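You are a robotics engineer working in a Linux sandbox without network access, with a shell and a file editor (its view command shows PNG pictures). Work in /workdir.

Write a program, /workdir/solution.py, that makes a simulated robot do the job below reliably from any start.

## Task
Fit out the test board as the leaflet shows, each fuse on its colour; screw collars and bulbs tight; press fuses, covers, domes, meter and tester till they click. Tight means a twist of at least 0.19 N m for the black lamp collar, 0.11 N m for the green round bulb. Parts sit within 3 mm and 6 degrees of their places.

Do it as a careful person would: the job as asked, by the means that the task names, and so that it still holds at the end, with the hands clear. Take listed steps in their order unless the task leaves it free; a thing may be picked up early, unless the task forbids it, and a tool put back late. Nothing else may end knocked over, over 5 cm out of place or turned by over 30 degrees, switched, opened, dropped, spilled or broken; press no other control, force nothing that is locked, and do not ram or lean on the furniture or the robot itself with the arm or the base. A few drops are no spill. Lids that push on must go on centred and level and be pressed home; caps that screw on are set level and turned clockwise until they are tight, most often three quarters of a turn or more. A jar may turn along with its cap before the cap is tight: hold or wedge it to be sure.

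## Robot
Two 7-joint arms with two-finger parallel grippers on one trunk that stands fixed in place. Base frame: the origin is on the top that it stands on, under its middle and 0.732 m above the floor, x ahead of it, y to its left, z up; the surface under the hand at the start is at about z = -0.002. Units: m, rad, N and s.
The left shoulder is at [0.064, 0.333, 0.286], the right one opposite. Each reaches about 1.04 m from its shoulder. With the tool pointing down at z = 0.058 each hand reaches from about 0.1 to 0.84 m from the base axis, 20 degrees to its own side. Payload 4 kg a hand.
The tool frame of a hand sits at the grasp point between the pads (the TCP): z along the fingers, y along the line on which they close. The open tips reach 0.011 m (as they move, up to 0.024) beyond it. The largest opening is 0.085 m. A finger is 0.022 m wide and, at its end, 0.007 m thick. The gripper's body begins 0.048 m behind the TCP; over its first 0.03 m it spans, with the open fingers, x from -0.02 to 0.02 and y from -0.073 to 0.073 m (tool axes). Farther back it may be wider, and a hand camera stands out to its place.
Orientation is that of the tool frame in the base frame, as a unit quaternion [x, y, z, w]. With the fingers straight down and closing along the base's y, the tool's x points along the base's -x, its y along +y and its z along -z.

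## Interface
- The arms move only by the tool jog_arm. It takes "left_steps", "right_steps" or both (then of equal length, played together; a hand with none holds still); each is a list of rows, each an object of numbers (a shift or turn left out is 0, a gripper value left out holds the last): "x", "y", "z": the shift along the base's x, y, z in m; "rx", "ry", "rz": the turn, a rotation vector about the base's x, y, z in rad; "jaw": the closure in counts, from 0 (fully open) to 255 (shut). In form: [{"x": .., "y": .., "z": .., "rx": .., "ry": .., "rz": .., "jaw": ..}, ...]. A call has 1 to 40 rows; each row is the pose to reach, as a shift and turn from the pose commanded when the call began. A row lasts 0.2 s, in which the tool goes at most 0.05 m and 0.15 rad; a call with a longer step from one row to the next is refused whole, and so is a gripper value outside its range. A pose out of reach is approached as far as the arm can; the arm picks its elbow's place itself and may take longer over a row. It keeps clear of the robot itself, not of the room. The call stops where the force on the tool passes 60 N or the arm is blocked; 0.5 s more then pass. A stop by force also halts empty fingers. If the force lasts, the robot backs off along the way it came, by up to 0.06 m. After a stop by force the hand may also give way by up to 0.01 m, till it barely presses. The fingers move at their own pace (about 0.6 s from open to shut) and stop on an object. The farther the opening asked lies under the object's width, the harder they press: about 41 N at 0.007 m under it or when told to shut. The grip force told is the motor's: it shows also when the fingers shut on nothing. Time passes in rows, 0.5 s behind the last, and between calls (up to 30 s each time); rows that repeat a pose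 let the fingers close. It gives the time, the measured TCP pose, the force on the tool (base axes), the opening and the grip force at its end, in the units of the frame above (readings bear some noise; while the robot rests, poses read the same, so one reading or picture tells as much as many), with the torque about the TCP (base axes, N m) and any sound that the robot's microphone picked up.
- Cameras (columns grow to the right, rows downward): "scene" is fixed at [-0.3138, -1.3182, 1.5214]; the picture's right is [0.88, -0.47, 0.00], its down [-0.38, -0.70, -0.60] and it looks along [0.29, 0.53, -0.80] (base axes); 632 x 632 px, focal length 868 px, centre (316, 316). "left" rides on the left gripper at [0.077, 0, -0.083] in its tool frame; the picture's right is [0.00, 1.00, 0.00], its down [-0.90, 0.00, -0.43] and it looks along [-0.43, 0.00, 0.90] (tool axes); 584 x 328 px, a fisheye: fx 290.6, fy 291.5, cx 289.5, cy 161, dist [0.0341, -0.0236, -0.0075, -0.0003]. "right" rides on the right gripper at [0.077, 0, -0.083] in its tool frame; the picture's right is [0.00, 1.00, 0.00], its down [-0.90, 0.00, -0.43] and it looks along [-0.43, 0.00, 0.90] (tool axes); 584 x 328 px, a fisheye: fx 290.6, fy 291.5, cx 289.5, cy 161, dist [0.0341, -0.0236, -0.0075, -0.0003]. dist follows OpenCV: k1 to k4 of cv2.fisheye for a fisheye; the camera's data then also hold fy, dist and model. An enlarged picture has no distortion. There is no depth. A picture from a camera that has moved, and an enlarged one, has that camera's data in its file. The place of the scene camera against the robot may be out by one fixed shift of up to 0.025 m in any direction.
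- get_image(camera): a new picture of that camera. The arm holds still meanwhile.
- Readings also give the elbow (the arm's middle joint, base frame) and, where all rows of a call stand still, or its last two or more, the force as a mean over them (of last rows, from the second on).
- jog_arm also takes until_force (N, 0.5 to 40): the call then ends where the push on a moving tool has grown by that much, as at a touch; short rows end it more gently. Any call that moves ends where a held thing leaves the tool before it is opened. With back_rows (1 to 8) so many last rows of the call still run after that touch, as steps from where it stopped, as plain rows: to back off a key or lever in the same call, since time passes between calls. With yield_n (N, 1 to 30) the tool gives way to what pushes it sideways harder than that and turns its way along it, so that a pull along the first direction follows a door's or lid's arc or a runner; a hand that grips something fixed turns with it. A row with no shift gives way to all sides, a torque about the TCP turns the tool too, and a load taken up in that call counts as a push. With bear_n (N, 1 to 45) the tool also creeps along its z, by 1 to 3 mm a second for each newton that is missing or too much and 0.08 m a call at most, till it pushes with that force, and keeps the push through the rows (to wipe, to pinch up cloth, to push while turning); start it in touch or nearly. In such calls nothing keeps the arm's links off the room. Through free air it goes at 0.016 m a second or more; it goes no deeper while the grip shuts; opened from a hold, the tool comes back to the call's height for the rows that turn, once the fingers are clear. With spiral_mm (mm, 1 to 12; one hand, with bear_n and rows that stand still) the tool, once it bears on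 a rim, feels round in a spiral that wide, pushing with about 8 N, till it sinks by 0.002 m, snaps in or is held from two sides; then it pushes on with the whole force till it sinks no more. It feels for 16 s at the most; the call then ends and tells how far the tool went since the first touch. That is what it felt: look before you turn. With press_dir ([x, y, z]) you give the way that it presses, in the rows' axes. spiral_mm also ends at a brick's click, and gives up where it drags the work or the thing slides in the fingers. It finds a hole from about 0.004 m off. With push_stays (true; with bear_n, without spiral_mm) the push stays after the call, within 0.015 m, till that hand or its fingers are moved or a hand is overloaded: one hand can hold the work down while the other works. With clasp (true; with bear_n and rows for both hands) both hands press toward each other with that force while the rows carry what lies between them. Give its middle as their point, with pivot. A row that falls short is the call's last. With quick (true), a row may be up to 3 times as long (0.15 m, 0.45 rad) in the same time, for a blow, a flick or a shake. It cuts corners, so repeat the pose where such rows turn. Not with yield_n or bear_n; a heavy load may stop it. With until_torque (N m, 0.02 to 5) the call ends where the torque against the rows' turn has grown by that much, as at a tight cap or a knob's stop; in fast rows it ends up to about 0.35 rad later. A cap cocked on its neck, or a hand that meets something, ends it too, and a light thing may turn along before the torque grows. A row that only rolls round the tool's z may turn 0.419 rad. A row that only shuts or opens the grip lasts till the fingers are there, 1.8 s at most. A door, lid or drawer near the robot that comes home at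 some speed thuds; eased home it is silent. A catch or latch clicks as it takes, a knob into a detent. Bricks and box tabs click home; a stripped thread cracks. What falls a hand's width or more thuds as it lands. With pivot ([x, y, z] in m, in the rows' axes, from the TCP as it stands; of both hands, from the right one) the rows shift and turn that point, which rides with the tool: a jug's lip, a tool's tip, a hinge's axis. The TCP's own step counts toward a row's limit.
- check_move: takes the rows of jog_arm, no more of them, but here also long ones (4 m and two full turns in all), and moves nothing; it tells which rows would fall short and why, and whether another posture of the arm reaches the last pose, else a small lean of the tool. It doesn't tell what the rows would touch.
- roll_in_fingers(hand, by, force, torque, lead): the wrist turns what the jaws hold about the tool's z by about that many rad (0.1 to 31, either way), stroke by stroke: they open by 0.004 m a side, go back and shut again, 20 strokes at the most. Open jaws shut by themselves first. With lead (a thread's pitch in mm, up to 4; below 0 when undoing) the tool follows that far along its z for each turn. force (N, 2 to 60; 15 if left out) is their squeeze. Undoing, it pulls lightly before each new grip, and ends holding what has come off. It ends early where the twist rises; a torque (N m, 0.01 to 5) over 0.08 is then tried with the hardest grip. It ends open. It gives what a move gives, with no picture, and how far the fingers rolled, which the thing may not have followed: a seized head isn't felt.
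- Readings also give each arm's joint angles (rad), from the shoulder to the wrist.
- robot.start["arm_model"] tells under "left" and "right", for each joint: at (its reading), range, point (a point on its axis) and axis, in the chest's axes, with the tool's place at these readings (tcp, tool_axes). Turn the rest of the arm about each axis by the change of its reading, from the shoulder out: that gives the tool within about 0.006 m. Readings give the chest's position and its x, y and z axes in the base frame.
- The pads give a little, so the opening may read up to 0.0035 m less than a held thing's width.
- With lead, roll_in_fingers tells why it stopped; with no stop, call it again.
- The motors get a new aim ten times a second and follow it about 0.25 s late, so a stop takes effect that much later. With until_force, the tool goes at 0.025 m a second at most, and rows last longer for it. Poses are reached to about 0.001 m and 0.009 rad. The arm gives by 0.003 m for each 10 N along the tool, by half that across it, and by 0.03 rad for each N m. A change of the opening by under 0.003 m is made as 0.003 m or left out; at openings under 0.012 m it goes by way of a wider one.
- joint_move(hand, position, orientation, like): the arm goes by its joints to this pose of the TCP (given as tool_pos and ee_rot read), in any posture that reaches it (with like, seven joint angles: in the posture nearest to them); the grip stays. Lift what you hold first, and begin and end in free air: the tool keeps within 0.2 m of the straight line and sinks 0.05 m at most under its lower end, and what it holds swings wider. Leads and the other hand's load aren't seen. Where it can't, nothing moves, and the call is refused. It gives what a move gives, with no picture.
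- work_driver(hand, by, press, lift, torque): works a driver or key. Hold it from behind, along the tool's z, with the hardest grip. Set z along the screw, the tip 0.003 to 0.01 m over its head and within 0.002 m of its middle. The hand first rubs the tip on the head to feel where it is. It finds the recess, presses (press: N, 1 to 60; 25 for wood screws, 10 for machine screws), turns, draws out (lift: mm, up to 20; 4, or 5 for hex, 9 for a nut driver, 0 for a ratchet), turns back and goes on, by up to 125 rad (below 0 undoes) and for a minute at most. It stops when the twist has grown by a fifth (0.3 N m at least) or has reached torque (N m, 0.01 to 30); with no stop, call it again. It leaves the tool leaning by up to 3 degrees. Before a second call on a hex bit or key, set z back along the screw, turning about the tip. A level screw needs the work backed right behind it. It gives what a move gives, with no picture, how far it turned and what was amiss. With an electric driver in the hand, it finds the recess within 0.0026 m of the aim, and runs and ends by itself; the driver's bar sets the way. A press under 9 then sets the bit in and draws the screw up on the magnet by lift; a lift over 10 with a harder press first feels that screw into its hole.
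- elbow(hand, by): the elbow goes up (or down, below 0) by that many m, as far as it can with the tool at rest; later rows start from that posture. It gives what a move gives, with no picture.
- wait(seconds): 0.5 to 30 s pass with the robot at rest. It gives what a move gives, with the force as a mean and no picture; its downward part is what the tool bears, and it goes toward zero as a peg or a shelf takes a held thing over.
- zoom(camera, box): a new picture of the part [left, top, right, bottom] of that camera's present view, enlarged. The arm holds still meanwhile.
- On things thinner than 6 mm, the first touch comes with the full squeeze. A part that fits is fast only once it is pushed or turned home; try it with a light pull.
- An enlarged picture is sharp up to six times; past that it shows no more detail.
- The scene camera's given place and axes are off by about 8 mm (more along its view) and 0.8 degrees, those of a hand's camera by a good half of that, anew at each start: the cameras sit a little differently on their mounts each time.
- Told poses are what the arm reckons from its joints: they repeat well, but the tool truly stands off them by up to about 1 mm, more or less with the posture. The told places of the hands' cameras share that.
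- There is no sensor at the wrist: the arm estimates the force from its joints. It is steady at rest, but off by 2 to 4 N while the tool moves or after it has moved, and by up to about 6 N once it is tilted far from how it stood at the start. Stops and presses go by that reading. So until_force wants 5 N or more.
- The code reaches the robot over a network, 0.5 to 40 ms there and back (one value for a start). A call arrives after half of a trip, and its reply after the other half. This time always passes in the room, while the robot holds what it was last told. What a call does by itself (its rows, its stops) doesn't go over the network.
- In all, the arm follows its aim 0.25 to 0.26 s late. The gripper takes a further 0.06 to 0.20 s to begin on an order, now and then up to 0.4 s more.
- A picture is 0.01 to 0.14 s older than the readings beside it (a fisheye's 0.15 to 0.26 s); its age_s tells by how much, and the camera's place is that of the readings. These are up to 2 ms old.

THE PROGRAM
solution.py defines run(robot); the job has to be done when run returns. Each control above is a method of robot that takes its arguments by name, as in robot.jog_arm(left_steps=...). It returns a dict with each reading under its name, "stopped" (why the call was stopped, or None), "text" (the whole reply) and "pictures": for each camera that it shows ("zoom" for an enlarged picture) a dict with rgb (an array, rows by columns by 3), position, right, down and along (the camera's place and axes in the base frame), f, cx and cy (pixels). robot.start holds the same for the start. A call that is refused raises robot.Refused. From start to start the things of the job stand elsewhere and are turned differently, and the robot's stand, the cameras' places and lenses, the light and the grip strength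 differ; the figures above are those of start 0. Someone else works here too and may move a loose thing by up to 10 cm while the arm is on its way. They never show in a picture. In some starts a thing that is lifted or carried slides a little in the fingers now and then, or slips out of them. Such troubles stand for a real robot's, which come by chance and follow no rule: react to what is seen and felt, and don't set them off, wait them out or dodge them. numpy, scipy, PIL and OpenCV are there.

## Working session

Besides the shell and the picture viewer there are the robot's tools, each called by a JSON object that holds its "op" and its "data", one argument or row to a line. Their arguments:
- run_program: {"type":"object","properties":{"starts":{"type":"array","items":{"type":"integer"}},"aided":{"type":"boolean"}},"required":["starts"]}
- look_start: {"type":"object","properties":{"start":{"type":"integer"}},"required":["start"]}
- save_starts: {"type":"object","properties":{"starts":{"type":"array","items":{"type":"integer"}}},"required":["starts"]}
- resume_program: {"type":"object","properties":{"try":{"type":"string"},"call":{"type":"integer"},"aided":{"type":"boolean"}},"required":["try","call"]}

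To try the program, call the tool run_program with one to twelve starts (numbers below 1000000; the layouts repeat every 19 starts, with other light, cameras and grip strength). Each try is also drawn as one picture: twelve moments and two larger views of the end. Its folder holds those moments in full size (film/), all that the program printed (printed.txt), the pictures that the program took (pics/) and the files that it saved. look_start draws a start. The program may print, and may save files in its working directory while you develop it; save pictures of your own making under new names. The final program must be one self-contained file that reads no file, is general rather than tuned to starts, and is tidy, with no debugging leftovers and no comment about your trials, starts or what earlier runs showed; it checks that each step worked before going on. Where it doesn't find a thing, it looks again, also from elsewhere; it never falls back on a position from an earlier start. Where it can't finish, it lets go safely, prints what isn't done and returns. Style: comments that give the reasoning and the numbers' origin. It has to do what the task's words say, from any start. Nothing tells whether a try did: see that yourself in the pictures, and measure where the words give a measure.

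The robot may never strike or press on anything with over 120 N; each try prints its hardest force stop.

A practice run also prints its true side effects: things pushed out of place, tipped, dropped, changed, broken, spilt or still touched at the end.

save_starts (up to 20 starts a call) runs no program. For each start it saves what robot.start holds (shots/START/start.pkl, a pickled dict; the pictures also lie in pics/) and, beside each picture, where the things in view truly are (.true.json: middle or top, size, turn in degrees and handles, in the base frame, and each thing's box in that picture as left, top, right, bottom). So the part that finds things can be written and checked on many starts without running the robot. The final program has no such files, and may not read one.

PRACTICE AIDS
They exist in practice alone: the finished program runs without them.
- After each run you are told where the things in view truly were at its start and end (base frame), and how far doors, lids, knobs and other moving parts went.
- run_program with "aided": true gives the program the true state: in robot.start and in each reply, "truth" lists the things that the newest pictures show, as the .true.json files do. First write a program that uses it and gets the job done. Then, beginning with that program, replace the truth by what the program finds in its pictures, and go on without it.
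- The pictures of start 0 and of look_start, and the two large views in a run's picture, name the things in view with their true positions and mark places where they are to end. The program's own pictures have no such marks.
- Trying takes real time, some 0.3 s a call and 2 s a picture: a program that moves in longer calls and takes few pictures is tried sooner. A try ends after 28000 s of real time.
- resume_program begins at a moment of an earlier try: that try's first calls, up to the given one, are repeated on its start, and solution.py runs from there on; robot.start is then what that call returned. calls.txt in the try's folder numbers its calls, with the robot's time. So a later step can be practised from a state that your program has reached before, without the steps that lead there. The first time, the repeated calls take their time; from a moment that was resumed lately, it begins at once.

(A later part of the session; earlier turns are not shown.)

```bash
cd /workdir && python3 brief.py '026_*' && wc -l src/*.py
```

```text
026_start152: H +met77 +dom73 +cov97. +swi8 +fus79 +swi83 +fus84 H +col87 +tes85 +dom9 +bul82 +col88 +hol96 +hol86.. H +cov93 +fus23 H +cov0. +bul95*...
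#63 yellow fuse L 0 0.81 0.26 to [-52 92.] s68 s68 z7.13 <snap@22>
#106 blue fuse L 18 3.33 2.24 to [-52 34.].. z6.79 <snap@30>
#135 cover L 0 1.41 0.02 to [-52 34.] z-0.44 !this cover belongs on another fuse
#279 meter R 0 0.21 0.05 to [ 52 135.] z-0.41 <snap@40>
#308 tester R 9 0.11 0.48 to [52 50.] z19.7 z11.02 <snap@22>
#331 holder R 0 0.01 0.1 to [ 52 -52.] h64 z-1.22
#349 holder R 36 1.89 1.96 to [ 52 -138.]..... b66 b68 z1.08 b68
#369 collar R 0 0.03 0.16 to [ 52 -52.] z3.35 roll12.723T
#387 collar R 0 0.01 0.16 to [ 52 -138.] b68 z4.32 roll12.741T b67
#406 bulb R 27 0.42 1.42 to [ 52 -52.] b66 b67 z7.46 roll9.355T
#436 bulb R 63 2.7 3.31 to [ 52 -138.] b68 b66 z6.44 roll9.721T !cpu 81 real 1365
026_start153: H +met82 +cov0 +cov97 +cov99. +swi82 +swi79 +fus72 +fus85 +col86 H +tes87 +col9 +bul8 +hol92 +hol94 H +bul83 +fus8........ H +dom9..... H H H H. +dom0
#122 red fuse L 0 0.74 0.15 to [-52 150.]........ z7.3 <snap@22>
#164 cover L 0 0.08 0.17 to [-52 34.].. z1.32 <snap@22>
#184 cover L 0 0.11 0.13 to [-52 150.] z-0.39 !this cover belongs on another fuse
#247 switch L 9 1.19 1.14 to [ -52 -138.].. z-0.05
#348 holder R 0 0.73 0.01 to [ 52 -52.] h66 z-0.93
#368 holder R 0 0.01 0.0 to [ 52 -138.] h67 z0.08
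#385 collar R 0 0.02 0.17 to [ 52 -52.] z3.58 roll12.409T
#404 collar R 0 0.02 0.16 to [ 52 -138.] z4.23 roll12.409T
#422 bulb R 63 0.78 3.37 to [ 52 -52.] z6.69 roll9.407T
#455 bulb L 63 4.74 3.36 to [ 52 -138.] REF z6.98 roll9.617T !cpu 83 real 1387
026_start155: H +met95 +dom92 +cov99 +cov97 +cov92. +fus84 +fus86 +fus81 +swi89 +swi83 H +tes75 +dom94 +bul83 +col94 +col94 +hol8 +hol9 H H +bul8
#108 red fuse R 27 3.42 1.63 to [-52 150.]..... z6.97 <snap@30>
#135 cover R 0 0.15 0.21 to [-52 34.].............. z-0.43 !this cover belongs on another fuse
#167 cover R 0 0.53 0.08 to [-52 92.] !a move was cut short: stopped in row 5 (right hand): held thing left t !NOTE lost cover [ -51.9 -709.2  105.7] H.. H +cov86
#184 cover R 0 0.17 0.21 to [-52 34.] z23.5 z23.58 z23.3 z23.4 !cover does not go in
#217 cover R 0 0.51 0.09 to [-52 34.] z-0.08 !this cover belongs on another fuse
#237 cover R 0 0 0.13 to [-52 92.] z-0.24 !this cover belongs on another fuse
#254 cover R 0 0.53 0.08 to [-52 92.] z23.64 z23.87 z23.79 z24.01 !cover does not go in
#306 cover R 27 2.3 1.83 to [-52 34.].. s14 !cover is not where it was H..... +cov99...
#342 cover R 0 0.53 0.91 to [-52 92.] z23.86 z23.48 z23.84 z23.49 !cover does not go in
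#375 cover R 0 0.53 0.91 to [-52 92.] z23.63 z23.6 z23.39 z23.66 !cover does not go in
#408 cover R 0 0.53 0.91 to [-52 92.] z24.11 z23.49 z23.28 z23.6 !cover does not go in
#441 cover R 0 0.53 0.91 to [-52 92.] !a move was cut short: stopped in row 5 (right hand): held thing left t !NOTE lost cover [ -52.3 -711.5  105.7] H +cov86
#454 cover R 0 0.55 0.91 to [-52 92.] z23.71 z23.8 z23.66 z23.21 !cover does not go in
#480 cover R 1 0 0.13 to None !NOTE giving up a cover could not be found or fitted !cpu 88 real 1056
026_start156: H +col88 +dom72 +cov98 +swi72 +swi84 +fus77 +cov9 +fus7 +fus67 H +tes84 +met77 +bul87 +col85 +dom86 +bul83 +hol92 +hol88 H +cov97
#66 red fuse L 0 0.09 0.26 to [-52 150.] s1 !red fuse is not where it was H...... +fus0
#80 red fuse L 0 0.34 0.26 to [-52 150.] s69 z6.83 <snap@22>
#140 cover R 0 0.15 0.17 to [-52 34.] z0.04 !this cover belongs on another fuse
#168 cover R 0 1.04 0.11 to [-52 34.] z-0.75 !this cover belongs on another fuse
#231 switch L 0 0.78 0.71 to [ -52 -138.] b68 z0.4
#341 holder R 0 0.71 0.1 to [ 52 -52.] h67 z-1.18
#363 holder R 0 0.01 0.16 to [ 52 -138.] h69 z1.17
#382 collar R 0 0.02 0.17 to [ 52 -52.] z3.04 roll12.758T
#401 collar R 0 0.01 0.17 to [ 52 -138.] b69 z3.08 roll12.514T b65
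#420 bulb R 63 4.17 3.38 to [ 52 -52.] REF z6.69 roll9.18T
#477 bulb L 27 2.62 1.42 to [ 52 -138.].. s59 s53 b69 z6.91 roll9.303T !cpu 73 real 1403
026_start157: H +met95 +dom71 +cov0 +cov85 +cov99. +swi92 +swi85 +fus75 +fus83 +fus75 H +bul8 +bul78 +col78 +col85 +dom75 +hol98 +hol97 H +tes85
#218 dome L 0 0.02 0.36 to [-52 -52.]........ z1.72 <snap@40> !a move was cut short: stopped in row 3 (left hand): held thing left to
#307 holder L 0 0.0 0.01 to [ 52 -52.] h66 z-0.88
#344 collar R 0 0.31 0.16 to [ 52 -52.] z3.51 roll12.409T
#365 collar L 0 0.72 0.17 to [ 52 -138.] z3.56 roll12.357T
#388 bulb L 9 3.59 0.48 to [ 52 -52.] s68 s66 z6.17 roll9.39T
#440 bulb L 63 0.84 3.39 to [ 52 -138.] z5.96 roll10.001T !cpu 61 real 1316
026_start159: H +met0 +cov0 +dom75 +cov0 +cov99 +swi83 +swi78 +fus8 +fus83 +fus84. H +dom9 +tes84 +bul81 +bul8 +hol84 +hol87 +col8 +col87
#159 cover L 0 1.08 0.04 to [-52 92.].. z0.51 <snap@22>
#178 switch L 0 0.26 0.61 to [-52 -52.] !a move was cut short: stopped in row 5 (left hand): held thing left to !NOTE lost switch [558.2 110   96.4] H +swi84
#191 switch L 0 0.05 0.68 to [-52 -52.].. z0.58
#229 dome R 0 0.71 0.37 to [-52 -52.].. z2.2 <snap@40>
#263 dome R 9 0.56 1.07 to [ -52 -138.].. z2.24 <snap@->
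#327 holder R 0 0.01 0.01 to [ 52 -52.] h67 b68 z-0.34
#347 holder L 9 1.3 0.71 to [ 52 -138.] b62 z0.03
#369 collar L 0 0.02 0.16 to [ 52 -52.] z12.1 z10.02 z3.69 roll12.968T
#403 collar R 0 0.72 0.16 to [ 52 -138.] b65 z4.12 roll12.322T
#425 bulb R 54 1.21 2.85 to [ 52 -52.]........ z6.59 b67 b66 roll9.634T
#477 bulb R 63 0.77 3.3 to [ 52 -138.] z6.93 b68 b66 roll9.355T !cpu 64 real 1356
026_start160: H +met92 +dom85 +bul81 +cov99 +cov99 +cov0 +swi89 +swi84 +fus79 H +col85 +dom66 +bul8 +col78 +hol88 +hol92. +tes83* H.. +fus85 +fus88......
#66 red fuse L 0 0.35 0.24 to [-52 150.]........ z6.62 <snap@22>
#142 cover L 0 0.09 0.22 to [-52 150.] z-0.59 !this cover belongs on another fuse
#298 tester R 45 0.36 3.47 to [52 50.] b62 b59 z19.7 b59 z19.24 b57 z18.91 b57 z19.55 !tester does not go in
#325 tester R 44 0 1.9 to None.........
#354 holder R 0 0.07 0.05 to [ 52 -52.] h68 z1.99
#373 holder R 0 0.16 0.13 to [ 52 -138.] h65 b60 h66 b62 z-0.88 b69
#392 collar R 0 0.05 0.16 to [ 52 -52.] z12.16 b69 z3.02 roll12.322T
#414 collar R 0 0.01 0.16 to [ 52 -138.] b65 b63 z3.56 roll12.322T
#433 bulb R 63 3.39 4.18 to [ 52 -52.] h66 !bulb does not sit in fingers as it should
#451 bulb R 63 0 4.18 to [ 52 -138.] !bulb does not sit in fingers as it should
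#457 bulb R 63 0 0.76 to None......
#469 bulb R 36 2.19 1.92 to [ 52 -52.]........... b61 b57 z6 b65 b64 roll9.634T
#504 bulb R 102 1.32 1.41 to None.................... h68.........
#531 bulb R 63 0.82 3.31 to [ 52 -138.] z7.29 b67 b63 roll9.268T b69 !cpu 92 real 1499
026_start163: H +met96. +cov89 +dom72 +cov99 +cov99 +swi79 +swi91 +fus83 +fus85 H +tes89 +bul82 +dom63 +bul82 +hol83 +hol92 +col88 +col83 H +fus83......
#87 red fuse R 27 3.0 2.16 to [-52 150.]........ z6.8 <snap@22>
#113 blue fuse R 18 3.16 1.13 to [-52 34.]..... z6.62 <snap@30>
#140 cover R 0 0.07 0.19 to [-52 34.]..... z-0.37 !this cover belongs on another fuse
#170 cover R 0 1.11 0.08 to [-52 34.]........ z0.7 <snap@22>
#191 cover R 0 1.07 0.06 to [-52 150.] b67 z14.54 z0.93 <snap@22>
#212 switch R 0 0.01 0.66 to [-52 -52.].. z0.68
#230 switch L 0 0.93 0.78 to [ -52 -138.] b69 z1.3
#254 dome L 0 0.02 0.34 to [-52 -52.].. z1.37 <snap@40> !a move was cut short: stopped in row 3 (left hand): held thing left to
#366 holder R 0 0.51 0.15 to [ 52 -138.] h69 z-1.26
#384 collar R 0 0.01 0.17 to [ 52 -52.] z3.12 roll12.758T
#403 collar R 9 0.47 0.66 to [ 52 -138.].. b60 z4.19 roll12.776T
#432 bulb R 63 0.97 3.3 to [ 52 -138.].. REF REF z7.12 b67 b66 roll9.634T
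#469 bulb R 115 4.73 2.04 to None.............................................
#502 bulb R 54 1.25 2.94 to [ 52 -52.].. b69 z8.33 b68 roll9.285T !cpu 74 real 1434
026_start164: H +met83 +cov98 +dom74 +cov83 +cov98 +fus75 +swi74 +fus71 +fus72 +swi84 H +tes81 +col79 +dom8 +bul73. +bul68* +col84 +hol87 +hol86
#114 cover R 0 0.04 0.19 to [-52 34.] z0.06 !this cover belongs on another fuse
#142 cover R 0 1.14 0.08 to [-52 34.] z-0.72 !this cover belongs on another fuse
#161 cover R 0 0 0.06 to [-52 150.] b66 b68 z0.61 <snap@22>
#170 cover L 0 1.77 0.04 to [-52 34.]..... z0.42 <snap@22>
#211 switch L 0 0.34 0.78 to [ -52 -138.] b65 z1.11 b67
#228 dome L 0 0.01 0.33 to [ -52 -138.] b65 b65 z1.58 <snap@32>
#294 tester L 9 1.56 0.55 to [52 50.] b69 z5.46 <snap@22>
#319 holder R 0 0.82 0.1 to [ 52 -52.] h66 h69 b64 z-0.6
#341 holder L 18 2.19 1.17 to [ 52 -138.] REF h56 b65 b64 z0.6 b65
#366 collar R 0 0.71 0.17 to [ 52 -52.] b69 b67 z3.09 roll12.584T
#391 collar R 9 0.49 0.62 to [ 52 -138.] b57 b51 z3.88 b55 b54 roll12.584T b63
#419 bulb R 63 2.44 4.16 to [ 52 -52.] h60 !bulb does not sit in fingers as it should
#434 bulb R 63 0 4.08 to [ 52 -138.] h61 !bulb does not sit in fingers as it should
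#446 bulb R 36 2.2 1.93 to [ 52 -52.] b57 b56 z6.09 b62 b62 roll9.442T
#493 bulb R 63 0.78 3.3 to [ 52 -138.] REF z7.02 b59 b59 roll9.983T b69 !cpu 81 real 1438
026_start167: H +dom9 +cov0 +cov99. +swi94 +fus82 +fus86 H +tes87 +dom92 +bul86 +bul82 +hol83 +hol89 +col79 H +met88 +cov0 +swi86 +fus89 H +col89
#81 blue fuse L 0 0.76 0.25 to [-52 34.]........ !a move was cut short: stopped in row 5 (left hand): held thing left to !NOTE lost blue fuse [385.7 113.6  89.5] H +fus82
#97 yellow fuse L 0 0.52 0.37 to [-52 92.].. z7.82 <snap@22>
#116 blue fuse L 0 0.89 0.38 to [-52 34.]..... z8.8 <snap@22>
#154 cover L 0 0.07 0.23 to [-52 150.] !a move was cut short: stopped (left hand): held thing left tool; comma !NOTE lost cover [ 278.2 -141.7  109.5] H..... +cov99.........
#177 cover R 9 0.48 0.63 to [-52 150.].. z0.61 <snap@22>
#197 cover R 115 3.08 1.38 to None...........................
#265 switch R 27 1.42 2.24 to [-52 -52.].. z0.66
#326 meter R 0 0.02 0.19 to [ 52 135.] z1.72 <snap@40>
#353 tester R 18 3.65 1.03 to [52 50.] z19.1 z3.72 <snap@22>
#375 holder R 0 0.05 0.1 to [ 52 -52.] s7 !holder is not where it was H +hol98
#423 collar R 0 0.01 0.16 to [ 52 -52.] z3.58 roll13.456T
#441 collar R 0 0.02 0.16 to [ 52 -138.] b67 z4.42 roll12.339T
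#459 bulb R 27 2.66 1.42 to [ 52 -52.] b65 b68 z6.74 roll9.739T
#492 bulb R 63 0.76 3.31 to [ 52 -138.] z6.22 roll9.442T !cpu 93 real 1536
026_start169: H +cov72 +met92 +dom91 +cov99 +cov99 +swi9 +swi86 +fus82 +fus74 +fus76 H +col87 +bul8 +dom91 +col81 +hol9 +hol92 +tes8 H +bul83
#116 cover R 0 0.09 0.21 to [-52 92.]..... z-0.11 !this cover belongs on another fuse
#137 cover R 0 0 0.23 to [-52 150.] z-0.56 !this cover belongs on another fuse
#173 cover R 0 0.57 0.91 to [-52 34.] z0.12 !this cover belongs on another fuse
#350 holder R 18 0.95 1.04 to [ 52 -52.] s68 b65 z-0.76
#368 holder R 36 1.89 2.05 to [ 52 -138.]........... b65 b65 z1.56 b66
#389 collar R 0 0.02 0.17 to [ 52 -52.] z3.43 roll12.758T
#409 collar R 0 0.01 0.16 to [ 52 -138.] z3.81 roll12.758T b68
#427 bulb R 63 3.3 3.68 to [ 52 -52.] b67 z6.39 roll9.739T
#457 bulb L 102 2.18 1.37 to None............
#487 bulb L 27 2.65 1.62 to [ 52 -138.] b66 b65 z6.18 b67 b66 roll9.442T !cpu 73 real 1421
026_start170: H +met86 +dom81 +cov96 +tes8 +cov97. +swi84 +swi91 +fus87 +fus9 +fus77 H +bul8 +bul78 +dom73 +col91 +hol85 +col9 +hol94.. H +cov77
#118 cover L 0 0.12 0.25 to [-52 92.] z0.27 !this cover belongs on another fuse
#138 cover L 0 0 0.26 to [-52 150.] z-0.21 !this cover belongs on another fuse
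#157 cover L 0 0.06 0.24 to [-52 150.] z-0.13 !this cover belongs on another fuse
#265 dome R 0 0.01 0.27 to [ -52 -138.] z2.01 <snap@40> !a move was cut short: stopped in row 3 (right hand): held thing left t
#329 holder R 0 0.01 0.1 to [ 52 -52.] h68 z-0.87
#348 holder R 27 1.42 1.51 to [ 52 -138.]........ b67 z0.39
#368 collar R 0 0.03 0.17 to [ 52 -52.] z3.64 roll12.584T
#386 collar R 18 1.54 1.15 to [ 52 -138.] z4.08 roll12.689T
#418 bulb R 63 0.8 3.41 to [ 52 -52.] REF z5.53 roll9.46T
#452 bulb R 63 0.75 3.81 to [ 52 -138.] z7.18 roll9.564T !cpu 68 real 1348
   85 src/00_head.py
  137 src/10_shape.py
  129 src/15_things.py
  179 src/20_view.py
  123 src/30_body.py
  129 src/40_arm.py
  119 src/45_kinds.py
  176 src/50_world.py
   71 src/60_moves.py
  111 src/65_setup.py
  175 src/70_finding.py
  151 src/80_handling.py
  249 src/85_job.py
 1834 total
```

```bash
cd /workdir && cat src/85_job.py
```

```text
# ----------------------------------------------------------------------------
# Fitting the parts to the board
# ----------------------------------------------------------------------------

THREAD = 4 * MM  # a collar or a bulb sinks by this much while it is screwed home


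def seat_in_view(world, view, seat):
    """A seat's pose as this very view has it, which cancels what is left of the arm's and the camera's errors."""
    pose, support = search(BOARD, [view.without(world.board)], world.board.pose,
                           (0.002, 0.002, 0.001, 0.002, 0.002, 0.005), 2.5 * MM, 0.6, seat.pose, tries=8)
    trace("  board", round(support, 2), ((pose - world.board.pose) @ seat.pose)[:3, 3] * 1e3)
    if support < 0.4:
        raise Setback("the board does not look as it should")
    return pose @ seat.pose


def nearest_alike(part, pose):
    return max(part.kind.alike(pose), key=lambda alike: alike[:3, 1] @ part.pose[:3, 1])


def insert(world, part, seat, put):
    """Bring a held part over its seat, line it up by sight and lower it till it bears."""
    arm = part.arm
    travel(world, arm, put.joints, raised(put.part_pose @ put.hold.pose, HOVER))
    for attempt in range(5):
        view = world.view(arm, put.part_pose[:3, 3], 0.1)
        check_hold(view, part)
        tool = nearest_alike(part, seat_in_view(world, view, seat)) @ inverse(part.in_hand)
        if world.cramp(tool, part.hold, part, spare=0.0) == np.inf:
            raise Setback(f"the {part.kind.name} has slid too far in the fingers")
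        if attempt:
            arm.creep(raised(tool, -2 * MM))
            trace("  lowered", (arm.pose - tool)[:3, 3] * 1e3)
            if arm.pose[2, 3] - tool[2, 3] < seat.inside:
                return
        arm.line(raised(tool, seat.entry + 5 * MM))
    raise Setback(f"the {part.kind.name} does not go in")


def press(arm, forces):
    """Push down, harder each time, till something clicks."""
    for force in forces:
        if not arm.clicked:
            arm.bear_down(force)
    arm.bear_down(6)  # eases the arm's spring before the next move


def press_on_top(arm, part):
    """From over a part, press it with the finger tips, which cannot slide past it as a grip does."""
    gap = 16 * MM if part.kind is DOME else 0.0  # astride the switch's toggle
    top = carry(part.pose, part.shape.high[2] * UP)
    tool = frame(top, arm.aim[:3, :3]) @ shift(z=3 * MM - tip_reach(gap))
    arm.fingers(gap)
    arm.line(raised(tool, 25 * MM))
    arm.creep(tool)
    press(arm, (30, 40, 52))  # push fits take up to 45 N, and the reading may be 6 N off
    arm.line(raised(arm.aim, HOVER))


def get_over(world, seat):
    """Bring open fingers straight down round the part that stands on a seat, and return their arm."""
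    part, upright = seat.part, seat.kind.holds[0]
    takes = [world.reach(arm, upright, part, part.pose) for arm in world.arms]
    if not any(takes):
        raise Setback(f"no hand gets straight over the {part.kind.name}")
    take = min(filter(None, takes), key=lambda take: take.cost + take.arm.parked)
    arm, part.pose = take.arm, take.part_pose
    travel(world, arm, take.joints, raised(part.pose @ upright.pose, HOVER))
    arm.fingers(upright.opening)
    for height in (0.03, THREAD):
        view = world.view(arm, part.middle, 0.1)
        arm.creep(raised(nearest_alike(part, seat_in_view(world, view, seat)) @ upright.pose, height))
    return arm


def catch_thread(arm):
    """A thread takes a part only at its start, past which a crooked one sinks: lift it till it holds, or set it anew."""
    arm.fingers(0.0)
    home = raised(arm.aim, -THREAD)
    if not arm.creep(raised(home, 4 * THREAD)):
        arm.creep(home)


def screw(world, seat):
    """Screw down the part on a seat, with an upright hand. Returns whether it took the seat's twist."""
    part = seat.part
    if part.arm and angle_between(part.arm.pose[:3, 2], -UP) > 2 * DEG:
        let_go(part)
    if not part.arm:
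        part.pose = raised(world.board.pose @ seat.pose, THREAD)
        seat.arm = get_over(world, seat)
        catch_thread(seat.arm)
    arm, part.arm = seat.arm, None
    tight = arm.roll(seat.twist)
    arm.fingers(max(arm.opening, part.kind.holds[0].opening))
    arm.line(raised(arm.aim, HOVER))
    return tight


def sits_well(world, seat, slack):
    """Whether a look finds the part within the task's 3 mm and 6 degrees of its place, with some slack in height."""
    part = seat.part
    view = world.view(seat.arm, part.middle, 0.1)
    place = raised(nearest_alike(part, seat_in_view(world, view, seat)), slack)
    beneath = [other for other in world.parts if apart(other.pose, place) < 0.02]
    part.pose, support = search(part.shape, [view.without(part, *beneath)], place,
                                (0.002, 0.002, 0.001 + slack, 0.03, 0.03, 0.1), 3 * MM, 0.8, tries=10)
    off = step_between(place, part.pose)
    trace("  inspect", round(support, 2), off * 1e3)
    turned = off[3:5] if part.kind.turns == ROUND else off[3:]
    return is_seen(part, support) and np.linalg.norm(off[:3]) < 3 * MM + slack and np.linalg.norm(turned) < 5 * DEG


def choose(world, seats):
    """The next move toward filling one of these seats: the part, the plan, and the seat (None for a regrip)."""
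    held, goals = world.load(*world.arms), {seat: world.board.pose @ seat.pose for seat in seats}
    takes = {held: as_held(held)} if held else {
        part: reaches(world, part, part.pose) for part in world.loose() if any(s.kind is part.kind for s in seats)}
    pairs = [(part, seat) for part in takes for seat in seats if seat.kind is part.kind and all(
        other is part or other.distance(carry(goals[seat], part.shape.spot), MM) >= MM for other in world.loose())]
    best, most = None, np.inf
    for part, seat in pairs:
        # A part is offered to a seat that has refused it only after the others, and with a fresh grip.
        penalty = np.inf if held and seat.refusals[part] else 5 * seat.refusals[part]
        if plan := penalty < most and plan_move(world, part, takes[part], goals[seat], most - penalty):
            best, most = (part, plan, seat), plan.cost + penalty - 0.2
    for part, seat in sorted(pairs, key=lambda pair: (not takes[pair[0]], pair[1].refusals[pair[0]])):
        if not best and (plan := plan_regrip(world, part, takes[part] or rough_reaches(world, part),
                                             reaches(world, part, goals[seat])[:30])):
            best = part, plan, None
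    if not best:
        world.parts = [part for part in world.parts if part.arm or part not in takes]  # they may have been misjudged
        raise Setback(f"no {seats[0].kind.name} can be got at")
    return best


def bring(world, seats):
    """Make the next move toward filling one of these seats. Returns the seat if it now has its part."""
    part, (_, take, put), seat = choose(world, seats)
    trace("==", part.kind.name, take.arm.hand, "lean", round(angle_between(put.hold.pose[:3, 2], -UP) / DEG), "cost",
          round(take.cost, 2), round(put.cost, 2), "to", seat and seat.pose[:2, 3] * 1e3)
    arm, world.last_seen = take.arm, part.middle
    if not part.arm:
        pick(world, part, take)
    if seat is None:
        return lay_down(world, part, put)
    arm.clicked = False
    seat.refusals[part] += 1
    insert(world, part, seat, put)
    if seat.clicks:
        press(arm, (22, 32))  # the grip holds no more
    # Covers look alike, but each suits only one fuse.
    if part.kind is COVER and not arm.clicked and any(not other.refusals[part] for other in seats):
        raise Setback("this cover belongs on another fuse")
    seat.part, seat.arm, part.fitted = part, arm, True
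    return seat


def finish(world, seat):
    """Make a part fast, let go of it and check it. One that is not in its place counts as loose again."""
    part, tight = seat.part, seat.twist and screw(world, seat)
    if part.arm:
        let_go(part)
        if seat.clicks and not seat.arm.clicked:
            press_on_top(seat.arm, part)
    slack = THREAD if seat.twist and not tight else 0.0
    if not (seat.arm.clicked if seat.clicks else sits_well(world, seat, slack)):
        if not tight:
            seat.part, part.fitted, part.askew = None, False, True
        if not tight and part.kind is BULB:  # only a fresh search tells which way it points
            world.parts.remove(part)
        raise Setback(f"the {part.kind.name} does not sit as it should")
    if slack:
        raise Setback(f"the {part.kind.name} is not tight yet")
    part.pose, seat.done = nearest_alike(part, world.board.pose @ seat.pose), True


def regroup(world):
    """Strike off a part that has left the fingers, and bring up a hand that a setback has left low."""
    for arm in world.arms:
        if part := world.load(arm):
            arm.fingers(0.0)
            if arm.opening < part.hold.width - 6 * MM:
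                world.parts.remove(part)
                world.last_seen = arm.pose[:3, 3]
                trace("NOTE lost", part.kind.name, arm.pose[:3, 3] * 1e3)
        if arm.pose[2, 3] < world.bench + 0.13 and world.way_room(arm, arm.joints, arm.joints) < 8 * MM:
            arm.line(raised(arm.aim, HOVER))


def fit_out(world, step):
    """Fill the seats of one of the leaflet's steps."""
    for _ in range(4 + 6 * len(step)):
        seats = [seat for seat in step if not seat.done]
        kinds = {seat.kind for seat in seats}
        try:
            regroup(world)
            if not world.load(*world.arms):
                hunt(world, kinds, 2 * SURVEY)
            seat = next((seat for seat in seats if seat.part), None)
            if not seat and not any(part.kind in kinds and not part.fitted for part in world.parts):
                break
            if seat := seat or bring(world, seats):
                finish(world, seat)
        except (Setback, world.arms[0].robot.Refused) as setback:
            print(f"Trying again: {setback}")
            trace("SETBACK", setback)
        checkpoint(world)
        if all(seat.done for seat in step):
            return
    raise Setback(f"a {seats[0].kind.name} could not be found or fitted")


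def withdraw(world):
    """Lay down what is still held, and park both hands."""
    for _ in range(3):
        with suppress(Setback, world.arms[0].robot.Refused):
            regroup(world)
            part = world.load(*world.arms)
            if plan := part and plan_regrip(world, part, as_held(part), []):
                lay_down(world, part, plan.put)
            for arm in world.arms:
                park(world, arm)
            return


def run(robot):
    world = World(robot)
    try:
        for arm in world.arms:
            draw_in(arm)
        find_board(world)
        for arm in world.arms:
            calibrate(world, arm)
        world.steps = leaflet_steps(read_colours(world))
        find_fixtures(world)
        hunt(world, KINDS, SURVEY)
        checkpoint(world)
        for step in world.steps:
            fit_out(world, step)
    except (Setback, robot.Refused) as setback:
        print(f"Giving up: {setback}")
        trace("NOTE giving up", setback)
    withdraw(world)
    undone = [seat.kind.name for step in world.steps for seat in step if not seat.done]
    print(f"Not done: {', '.join(undone)}" if undone else "The board is fitted out.")
```

```bash
cd /workdir && cat src/80_handling.py src/45_kinds.py
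```

```text
# ----------------------------------------------------------------------------
# Picking parts up and laying them down
# ----------------------------------------------------------------------------

Plan = namedtuple("Plan", "cost take put")


def reaches(world, part, pose, holds=None):
    """Every arm and hold that gets at a part in this pose, the easiest first."""
    found = []
    for hold, arm in itertools.product(holds or part.kind.holds, world.arms):
        if reach := world.reach(arm, hold, part, pose):
            extra = hold.cost + 0.7 * arm.parked + part.tries[arm] + part.tries[hold[1:]]
            found.append(reach._replace(cost=reach.cost + extra))
    return sorted(found, key=lambda reach: reach.cost)


def rough_reaches(world, part):
    """A few ways to get hold of a part that lies in a corner, well enough to lift it out."""
    found = []
    for skew in np.arange(0.05, 0.75, 0.02):
        if len(found) < 4:
            found += reaches(world, part, part.pose, part.kind.rough_holds(part.pose, skew))
    return sorted(found, key=lambda reach: reach.cost)


def as_held(part):
    """The hold that a hand has on a part now, in the form that reaches() gives."""
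    return [Reach(0, part.arm, part.hold._replace(pose=inverse(part.in_hand)), part.pose, None)]


def plan_move(world, part, takes, goal, most=np.inf):
    """The easiest way to put a part at a goal after one of these takes; None if all cost more than most."""
    best = None
    for take in takes:
        if put := world.reach(take.arm, take.hold, part, goal, most - take.cost):
            best = Plan(take.cost + put.cost, take, put)
            most = best.cost - 0.2
    return best


def free_spots(world, part):
    """Roomy places on the bench in easy reach, the best first."""
    rated = []
    for spot in world.cells[25:-25:10, 20:-50:10].reshape(-1, 3):
        away = min(np.linalg.norm((spot - shoulder)[:2]) for shoulder in SHOULDER.values())
        room = world.room(spot[None] + 10 * MM * UP, 0.12, part)
        if room > part.shape.radius:
            rated.append((abs(away - 0.42) + 0.15 * np.linalg.norm(spot - part.middle) - 4 * room, spot))
    spots = []
    for _, spot in sorted(rated, key=lambda item: item[0]):
        if all(np.linalg.norm(spot - other) > 0.15 for other in spots):
            spots.append(spot)
    return spots[:4]


def plan_regrip(world, part, takes, last_holds):
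    """A move to a free place on the bench, where the part can then be taken with one of the last holds.

    Where there is none, any move will do that leaves it more upright or in easier reach.
    """
    spots, best = free_spots(world, part), None
    for rest in part.kind.rests:
        for spot, yaw in itertools.product(spots, np.arange(0, 360, 30) * DEG):
            stage, most = frame(spot) @ turn(z=yaw) @ rest, best.cost - 0.3 if best else np.inf
            if first := plan_move(world, part, takes[:12], stage, most):
                second = plan_move(world, part, last_holds, stage, min(most - first.cost, 12))
                cost = first.cost + (second.cost if second else 12)
                best = first._replace(cost=cost) if cost < most else best
        if best:
            return best


def grip(world, part, arm, hold):
    """From over a part, go down round it, looking twice on the way, as it may have been moved."""
    for height in (0.035, 0.0):
        view = world.view(arm, part.middle, 0.07).without(part)
        support = settle(view, part, 2 * MM, 6 * MM)
        trace("  settle", round(support, 2), part.middle * 1e3)
        if support < 0.5:
            world.parts.remove(part)
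            raise Setback(f"the {part.kind.name} is not where it was")
        tool = part.pose @ hold.pose
        if world.cramp(tool, hold, part, spare=0.0) == np.inf:
            raise Setback(f"there is no room round the {part.kind.name}")
        if np.linalg.norm((tool - arm.pose)[:2, 3]) > 2 * MM or angle_between(tool[:3, 1], arm.pose[:3, 1]) > 3 * DEG:
            arm.line(raised(tool, arm.pose[2, 3] - tool[2, 3]))
        arm.creep(raised(tool, height))
        if apart(arm.pose, raised(tool, height)) > 3 * MM:
            raise Setback(f"the fingers met something on the way down to the {part.kind.name}")
    arm.fingers(0.0)
    if not hold.width - 4.5 * MM < arm.opening < hold.opening - 7.5 * MM:  # the pads give by up to 3.5 mm
        arm.fingers(hold.opening)
        raise Setback(f"the fingers did not close on the {part.kind.name}")
    part.arm, part.hold, part.in_hand = arm, hold, inverse(arm.pose) @ part.pose


def pick(world, part, take):
    arm, part.pose = take.arm, take.part_pose
    part.tries.update((arm, take.hold[1:]))
    arm.fingers(take.hold.opening)
    travel(world, arm, take.joints, raised(part.pose @ take.hold.pose, HOVER))
    observe(world, arm, part.middle, 0.16)
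    if part not in world.parts:
        raise Setback(f"the {part.kind.name} has been moved")
    grip(world, part, arm, take.hold)
    part.tries.clear()
    arm.line(raised(arm.aim, HOVER))


def is_seen(part, support):
    """Whether enough of a part's edges were found. Two thirds of a bulb's are its globe's, which fits any way up."""
    return support > (0.75 if part.kind is BULB else 0.45)


def check_hold(view, part):
    """Measure how a part sits in the fingers, in which it may have slid or turned."""
    pinch = part.hold.pose @ shift(z=tip_reach(part.hold.width) - PINCH_DEPTH * MM)
    roll = 0.08 if part.kind is SWITCH else 0.01  # it is round, but its screws have to line up
    part.pose, support = search(part.shape, [view.without(part)], part.pose, (0.003, 0.0004, 0.003, roll, 0.1, roll),
                                3 * MM, 0.78, pinch, tries=20)
    trace("  in hand", round(support, 2), step_between(part.pose @ part.hold.pose, part.arm.pose) * 1e3)
    if not is_seen(part, support):
        raise Setback(f"the {part.kind.name} does not sit in the fingers as it should")
    part.in_hand = inverse(part.arm.pose) @ part.pose


def let_go(part):
    arm, part.arm = part.arm, None
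    part.pose = arm.pose @ part.in_hand
    arm.fingers(part.hold.opening)
    arm.line(raised(arm.aim, HOVER))


def lay_down(world, part, put):
    """Set a held part on the bench, after a look that the place is still free."""
    arm = part.arm
    travel(world, arm, put.joints, raised(put.part_pose @ put.hold.pose, HOVER))
    view, _ = observe(world, arm, put.part_pose[:3, 3], 0.16)
    if world.room(carry(put.part_pose, part.shape.spot), 5 * MM, part) < 5 * MM:
        raise Setback("the free place has been taken")
    with suppress(Setback):
        check_hold(view, part)
    tool = put.part_pose @ inverse(part.in_hand)
    arm.line(raised(tool, 0.03))
    arm.creep(raised(tool, -1 * MM))
    let_go(part)
    part.pose, part.askew, world.last_seen = put.part_pose, False, put.part_pose[:3, 3]
    observe(world, arm, part.middle, 0.16)


# ----------------------------------------------------------------------------
# The kinds of part, how each can be held, and where it belongs
# ----------------------------------------------------------------------------

ROUND = 24  # a round part is tried at every 15 degrees
PINCH_DEPTH = 8.0  # mm from the finger tips to the middle of the pinch
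LEANS = np.array(sorted([*range(-63, 64, 9), *range(76, 181, 13), *range(-76, -180, -13)], key=abs)) * DEG
Hold = namedtuple("Hold", "pose width opening cost")  # the tool's pose in the part's frame


def laid(shape, pose):
    """The pose, shifted so that the shape touches the plane z = 0 with its middle over the origin."""
    return shift(*-Body(shape, pose).middle[:2], -carry(pose, shape.outline)[:, 2].min()) @ pose


def rests(shape, turns):
    """The ways a shape can lie by itself on a level top, the most upright first."""
    poses = {}
    for side in (np.eye(4), turn(z=np.pi / 2))[:1 if turns == ROUND else 2]:
        hull = ConvexHull(carry(side, shape.outline)[:, ::2].round(6))
        weight = carry(side, shape.spot.mean(0))[::2]
        for (a, b), (x, z, _) in zip(hull.points[hull.simplices], hull.equations):
            steady = min((weight - a) @ unit(b - a), (weight - b) @ unit(a - b)) > 4.5 * MM
            if steady and (turns == 1 or x > -1e-6):
                pose = turn(y=np.arctan2(x, -z)) @ side
                poses[tuple(pose[2].round(2))] = laid(shape, pose)
    return sorted(poses.values(), key=lambda pose: -pose[2, 2])


def pinch_at(closing, height, lean):
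    """The middle of a pinch, in the tool's axes. A leaning finger dips its corner, 6 mm off its middle line."""
    dip = 6 * abs(np.sin(lean)) - (PINCH_DEPTH - 5) * (1 - np.cos(lean))
    return shift(z=(height + dip) * MM) @ pointing(closing * DEG, lean)


def pad_stops(shape, pinch, margin=0):
    """How far from the middle each of the 22 mm wide pads meets a shape, leaving out this margin of them (mm)."""
    x, y, z = carry(inverse(pinch), shape.spot).T
    y = y[(np.abs(x) < (11 - margin) * MM) & (z < (PINCH_DEPTH - margin) * MM)]
    return y.max(initial=0), -y.min(initial=0)


def hold_on(shape, pinch, width, cost):
    """The hold for a pinch. The fingers come with 5 mm to spare on each side."""
    opening = min(2 * max(pad_stops(shape, pinch)) + 10 * MM, FULLY_OPEN)
    return Hold(pinch @ shift(z=PINCH_DEPTH * MM - tip_reach(width)), width, opening, cost)


class Kind:
    """A sort of part.

    turns: in how many turns about its z it is the same. Each grip gives the closing line's turn from the
    part's y (degrees), the pinch's height (mm) and a cost for the less sure ones.
    """

    def __init__(self, name, count, solids, colour, turns, grips):
        self.name, self.count, self.colour, self.turns = name, count, colour, turns
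        self.shape = Shape(solids, 1.2)
        self.spins = np.array([turn(z=2 * np.pi * k / turns) for k in range(turns)])
        self.rests = rests(self.shape, turns)
        pinches = [(pinch_at(closing, height, lean), cost) for lean in LEANS for closing, height, cost in grips]
        self.pinches = [(pinch, sum(pad_stops(self.shape, pinch)), cost) for pinch, cost in pinches]
        self.holds = [hold_on(self.shape, *pinch) for pinch in self.pinches]

    def rough_holds(self, pose, skew):
        """Pinches from above at random, up to 20 mm off the middle and so many rad askew. The part turns in them."""
        downward = [(pinch, width) for pinch, width, _ in self.pinches if (pose @ pinch)[2, 2] < 0 or self.turns > 1]
        for k in CHANCE.integers(len(downward), size=4000 // self.turns):
            (pinch, width), (aside, back) = downward[k], CHANCE.uniform(-1, 1, 2) * min(4 * skew, 1)
            pinch = nudged(pinch, [20 * MM * aside, 0, 20 * MM * back, *skew * unit(CHANCE.normal(size=3))])
            if min(pad_stops(self.shape, pinch, margin=5)) > width / 2 - 1 * MM:
                yield hold_on(self.shape, pinch, width, aside ** 2 + back ** 2 + 5 * skew)

    def alike(self, pose):
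        """All poses in which the part would look and fit the same."""
        return pose @ self.spins


# Each pinch is as low as the bench and the part's place on the board leave room for the tips.
FUSES = {colour: Kind(f"{colour} fuse", 1, fuse_solids(colour), colour, 2, [(0, 11, 0), (90, 11, 2)])
         for colour in ("blue", "yellow", "red")}
COVER = Kind("fuse cover", 3, cover_solids(), "white", 2, [(0, 18, 0), (0, 28, 0.5), (90, 20, 1)])
SWITCH = Kind("switch", 2, switch_solids(), "white", 2, [(closing, 15, 0) for closing in range(0, 180, 15)])
DOME = Kind("switch dome", 2, dome_solids(), "brown", ROUND, [(0, 10.5, 0)])
METER = Kind("meter", 1, meter_solids(), "dark", 1, [(closing, 29, 0) for closing in range(0, 360, 90)])
TESTER = Kind("tester", 1, tester_solids(), "orange", 1, [(closing, 33, 0) for closing in range(0, 360, 90)])
HOLDER = Kind("lamp holder", 2, holder_solids(), "white", ROUND, [(0, 18, 0)])
COLLAR = Kind("lamp collar", 2, collar_solids(), "dark", ROUND, [(0, 25, 0)])
BULB = Kind("bulb", 2, bulb_solids(), "green", ROUND, [(0, GLOBE_Z - 3, 0)])
KINDS = (*FUSES.values(), COVER, SWITCH, DOME, METER, TESTER, HOLDER, COLLAR, BULB)


class Seat:
    """A part's place on the board (mm), and what makes it fast there.

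    entry: from how high above its place it begins to go in. A part that gets lower than inside before it
    bears has passed all rims, and has only clips or a thread ahead.
    """

    def __init__(self, kind, x, y, z, entry, inside, clicks=False, twist=0.0):
        self.kind, self.pose = kind, shift(x * MM, y * MM, z * MM)
        self.entry, self.inside, self.clicks, self.twist = entry * MM, inside * MM, clicks, twist
        self.part, self.arm, self.done = None, None, False  # what was put on it, and by which arm
        self.refusals = Counter()  # per part


def leaflet_steps(colours):
    """Steps 2 to 10 of the leaflet. To the task's twists comes twice the 0.17 N m by which a reading may be off."""
    return [[Seat(FUSES[colour], -ROW, y, 26.2, 16, 11, clicks=True) for colour, y in zip(colours, FUSE_Y)],
            [Seat(COVER, -ROW, y, PLINTH_TOP, 24, 8, clicks=True) for y in FUSE_Y],
            [Seat(SWITCH, -ROW, y, PLINTH_TOP, 5, 3) for y in RING_Y],
            [Seat(DOME, -ROW, y, PLINTH_TOP, 39, 8, clicks=True) for y in RING_Y],
            [Seat(METER, ROW, METER_Y, BOARD_TOP + 1, 19, 8, clicks=True)],
            [Seat(TESTER, ROW, SOCKET_Y, SOCKET_TOP - 19, 19, 13.5, clicks=True)],
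            [Seat(HOLDER, ROW, y, PLINTH_TOP, 5, 3) for y in RING_Y],
            [Seat(COLLAR, ROW, y, PLINTH_TOP, 30, 8, twist=0.19 + 0.35) for y in RING_Y],
            [Seat(BULB, ROW, y, PLINTH_TOP + 4, 26, 11, twist=0.11 + 0.35) for y in RING_Y]]
```

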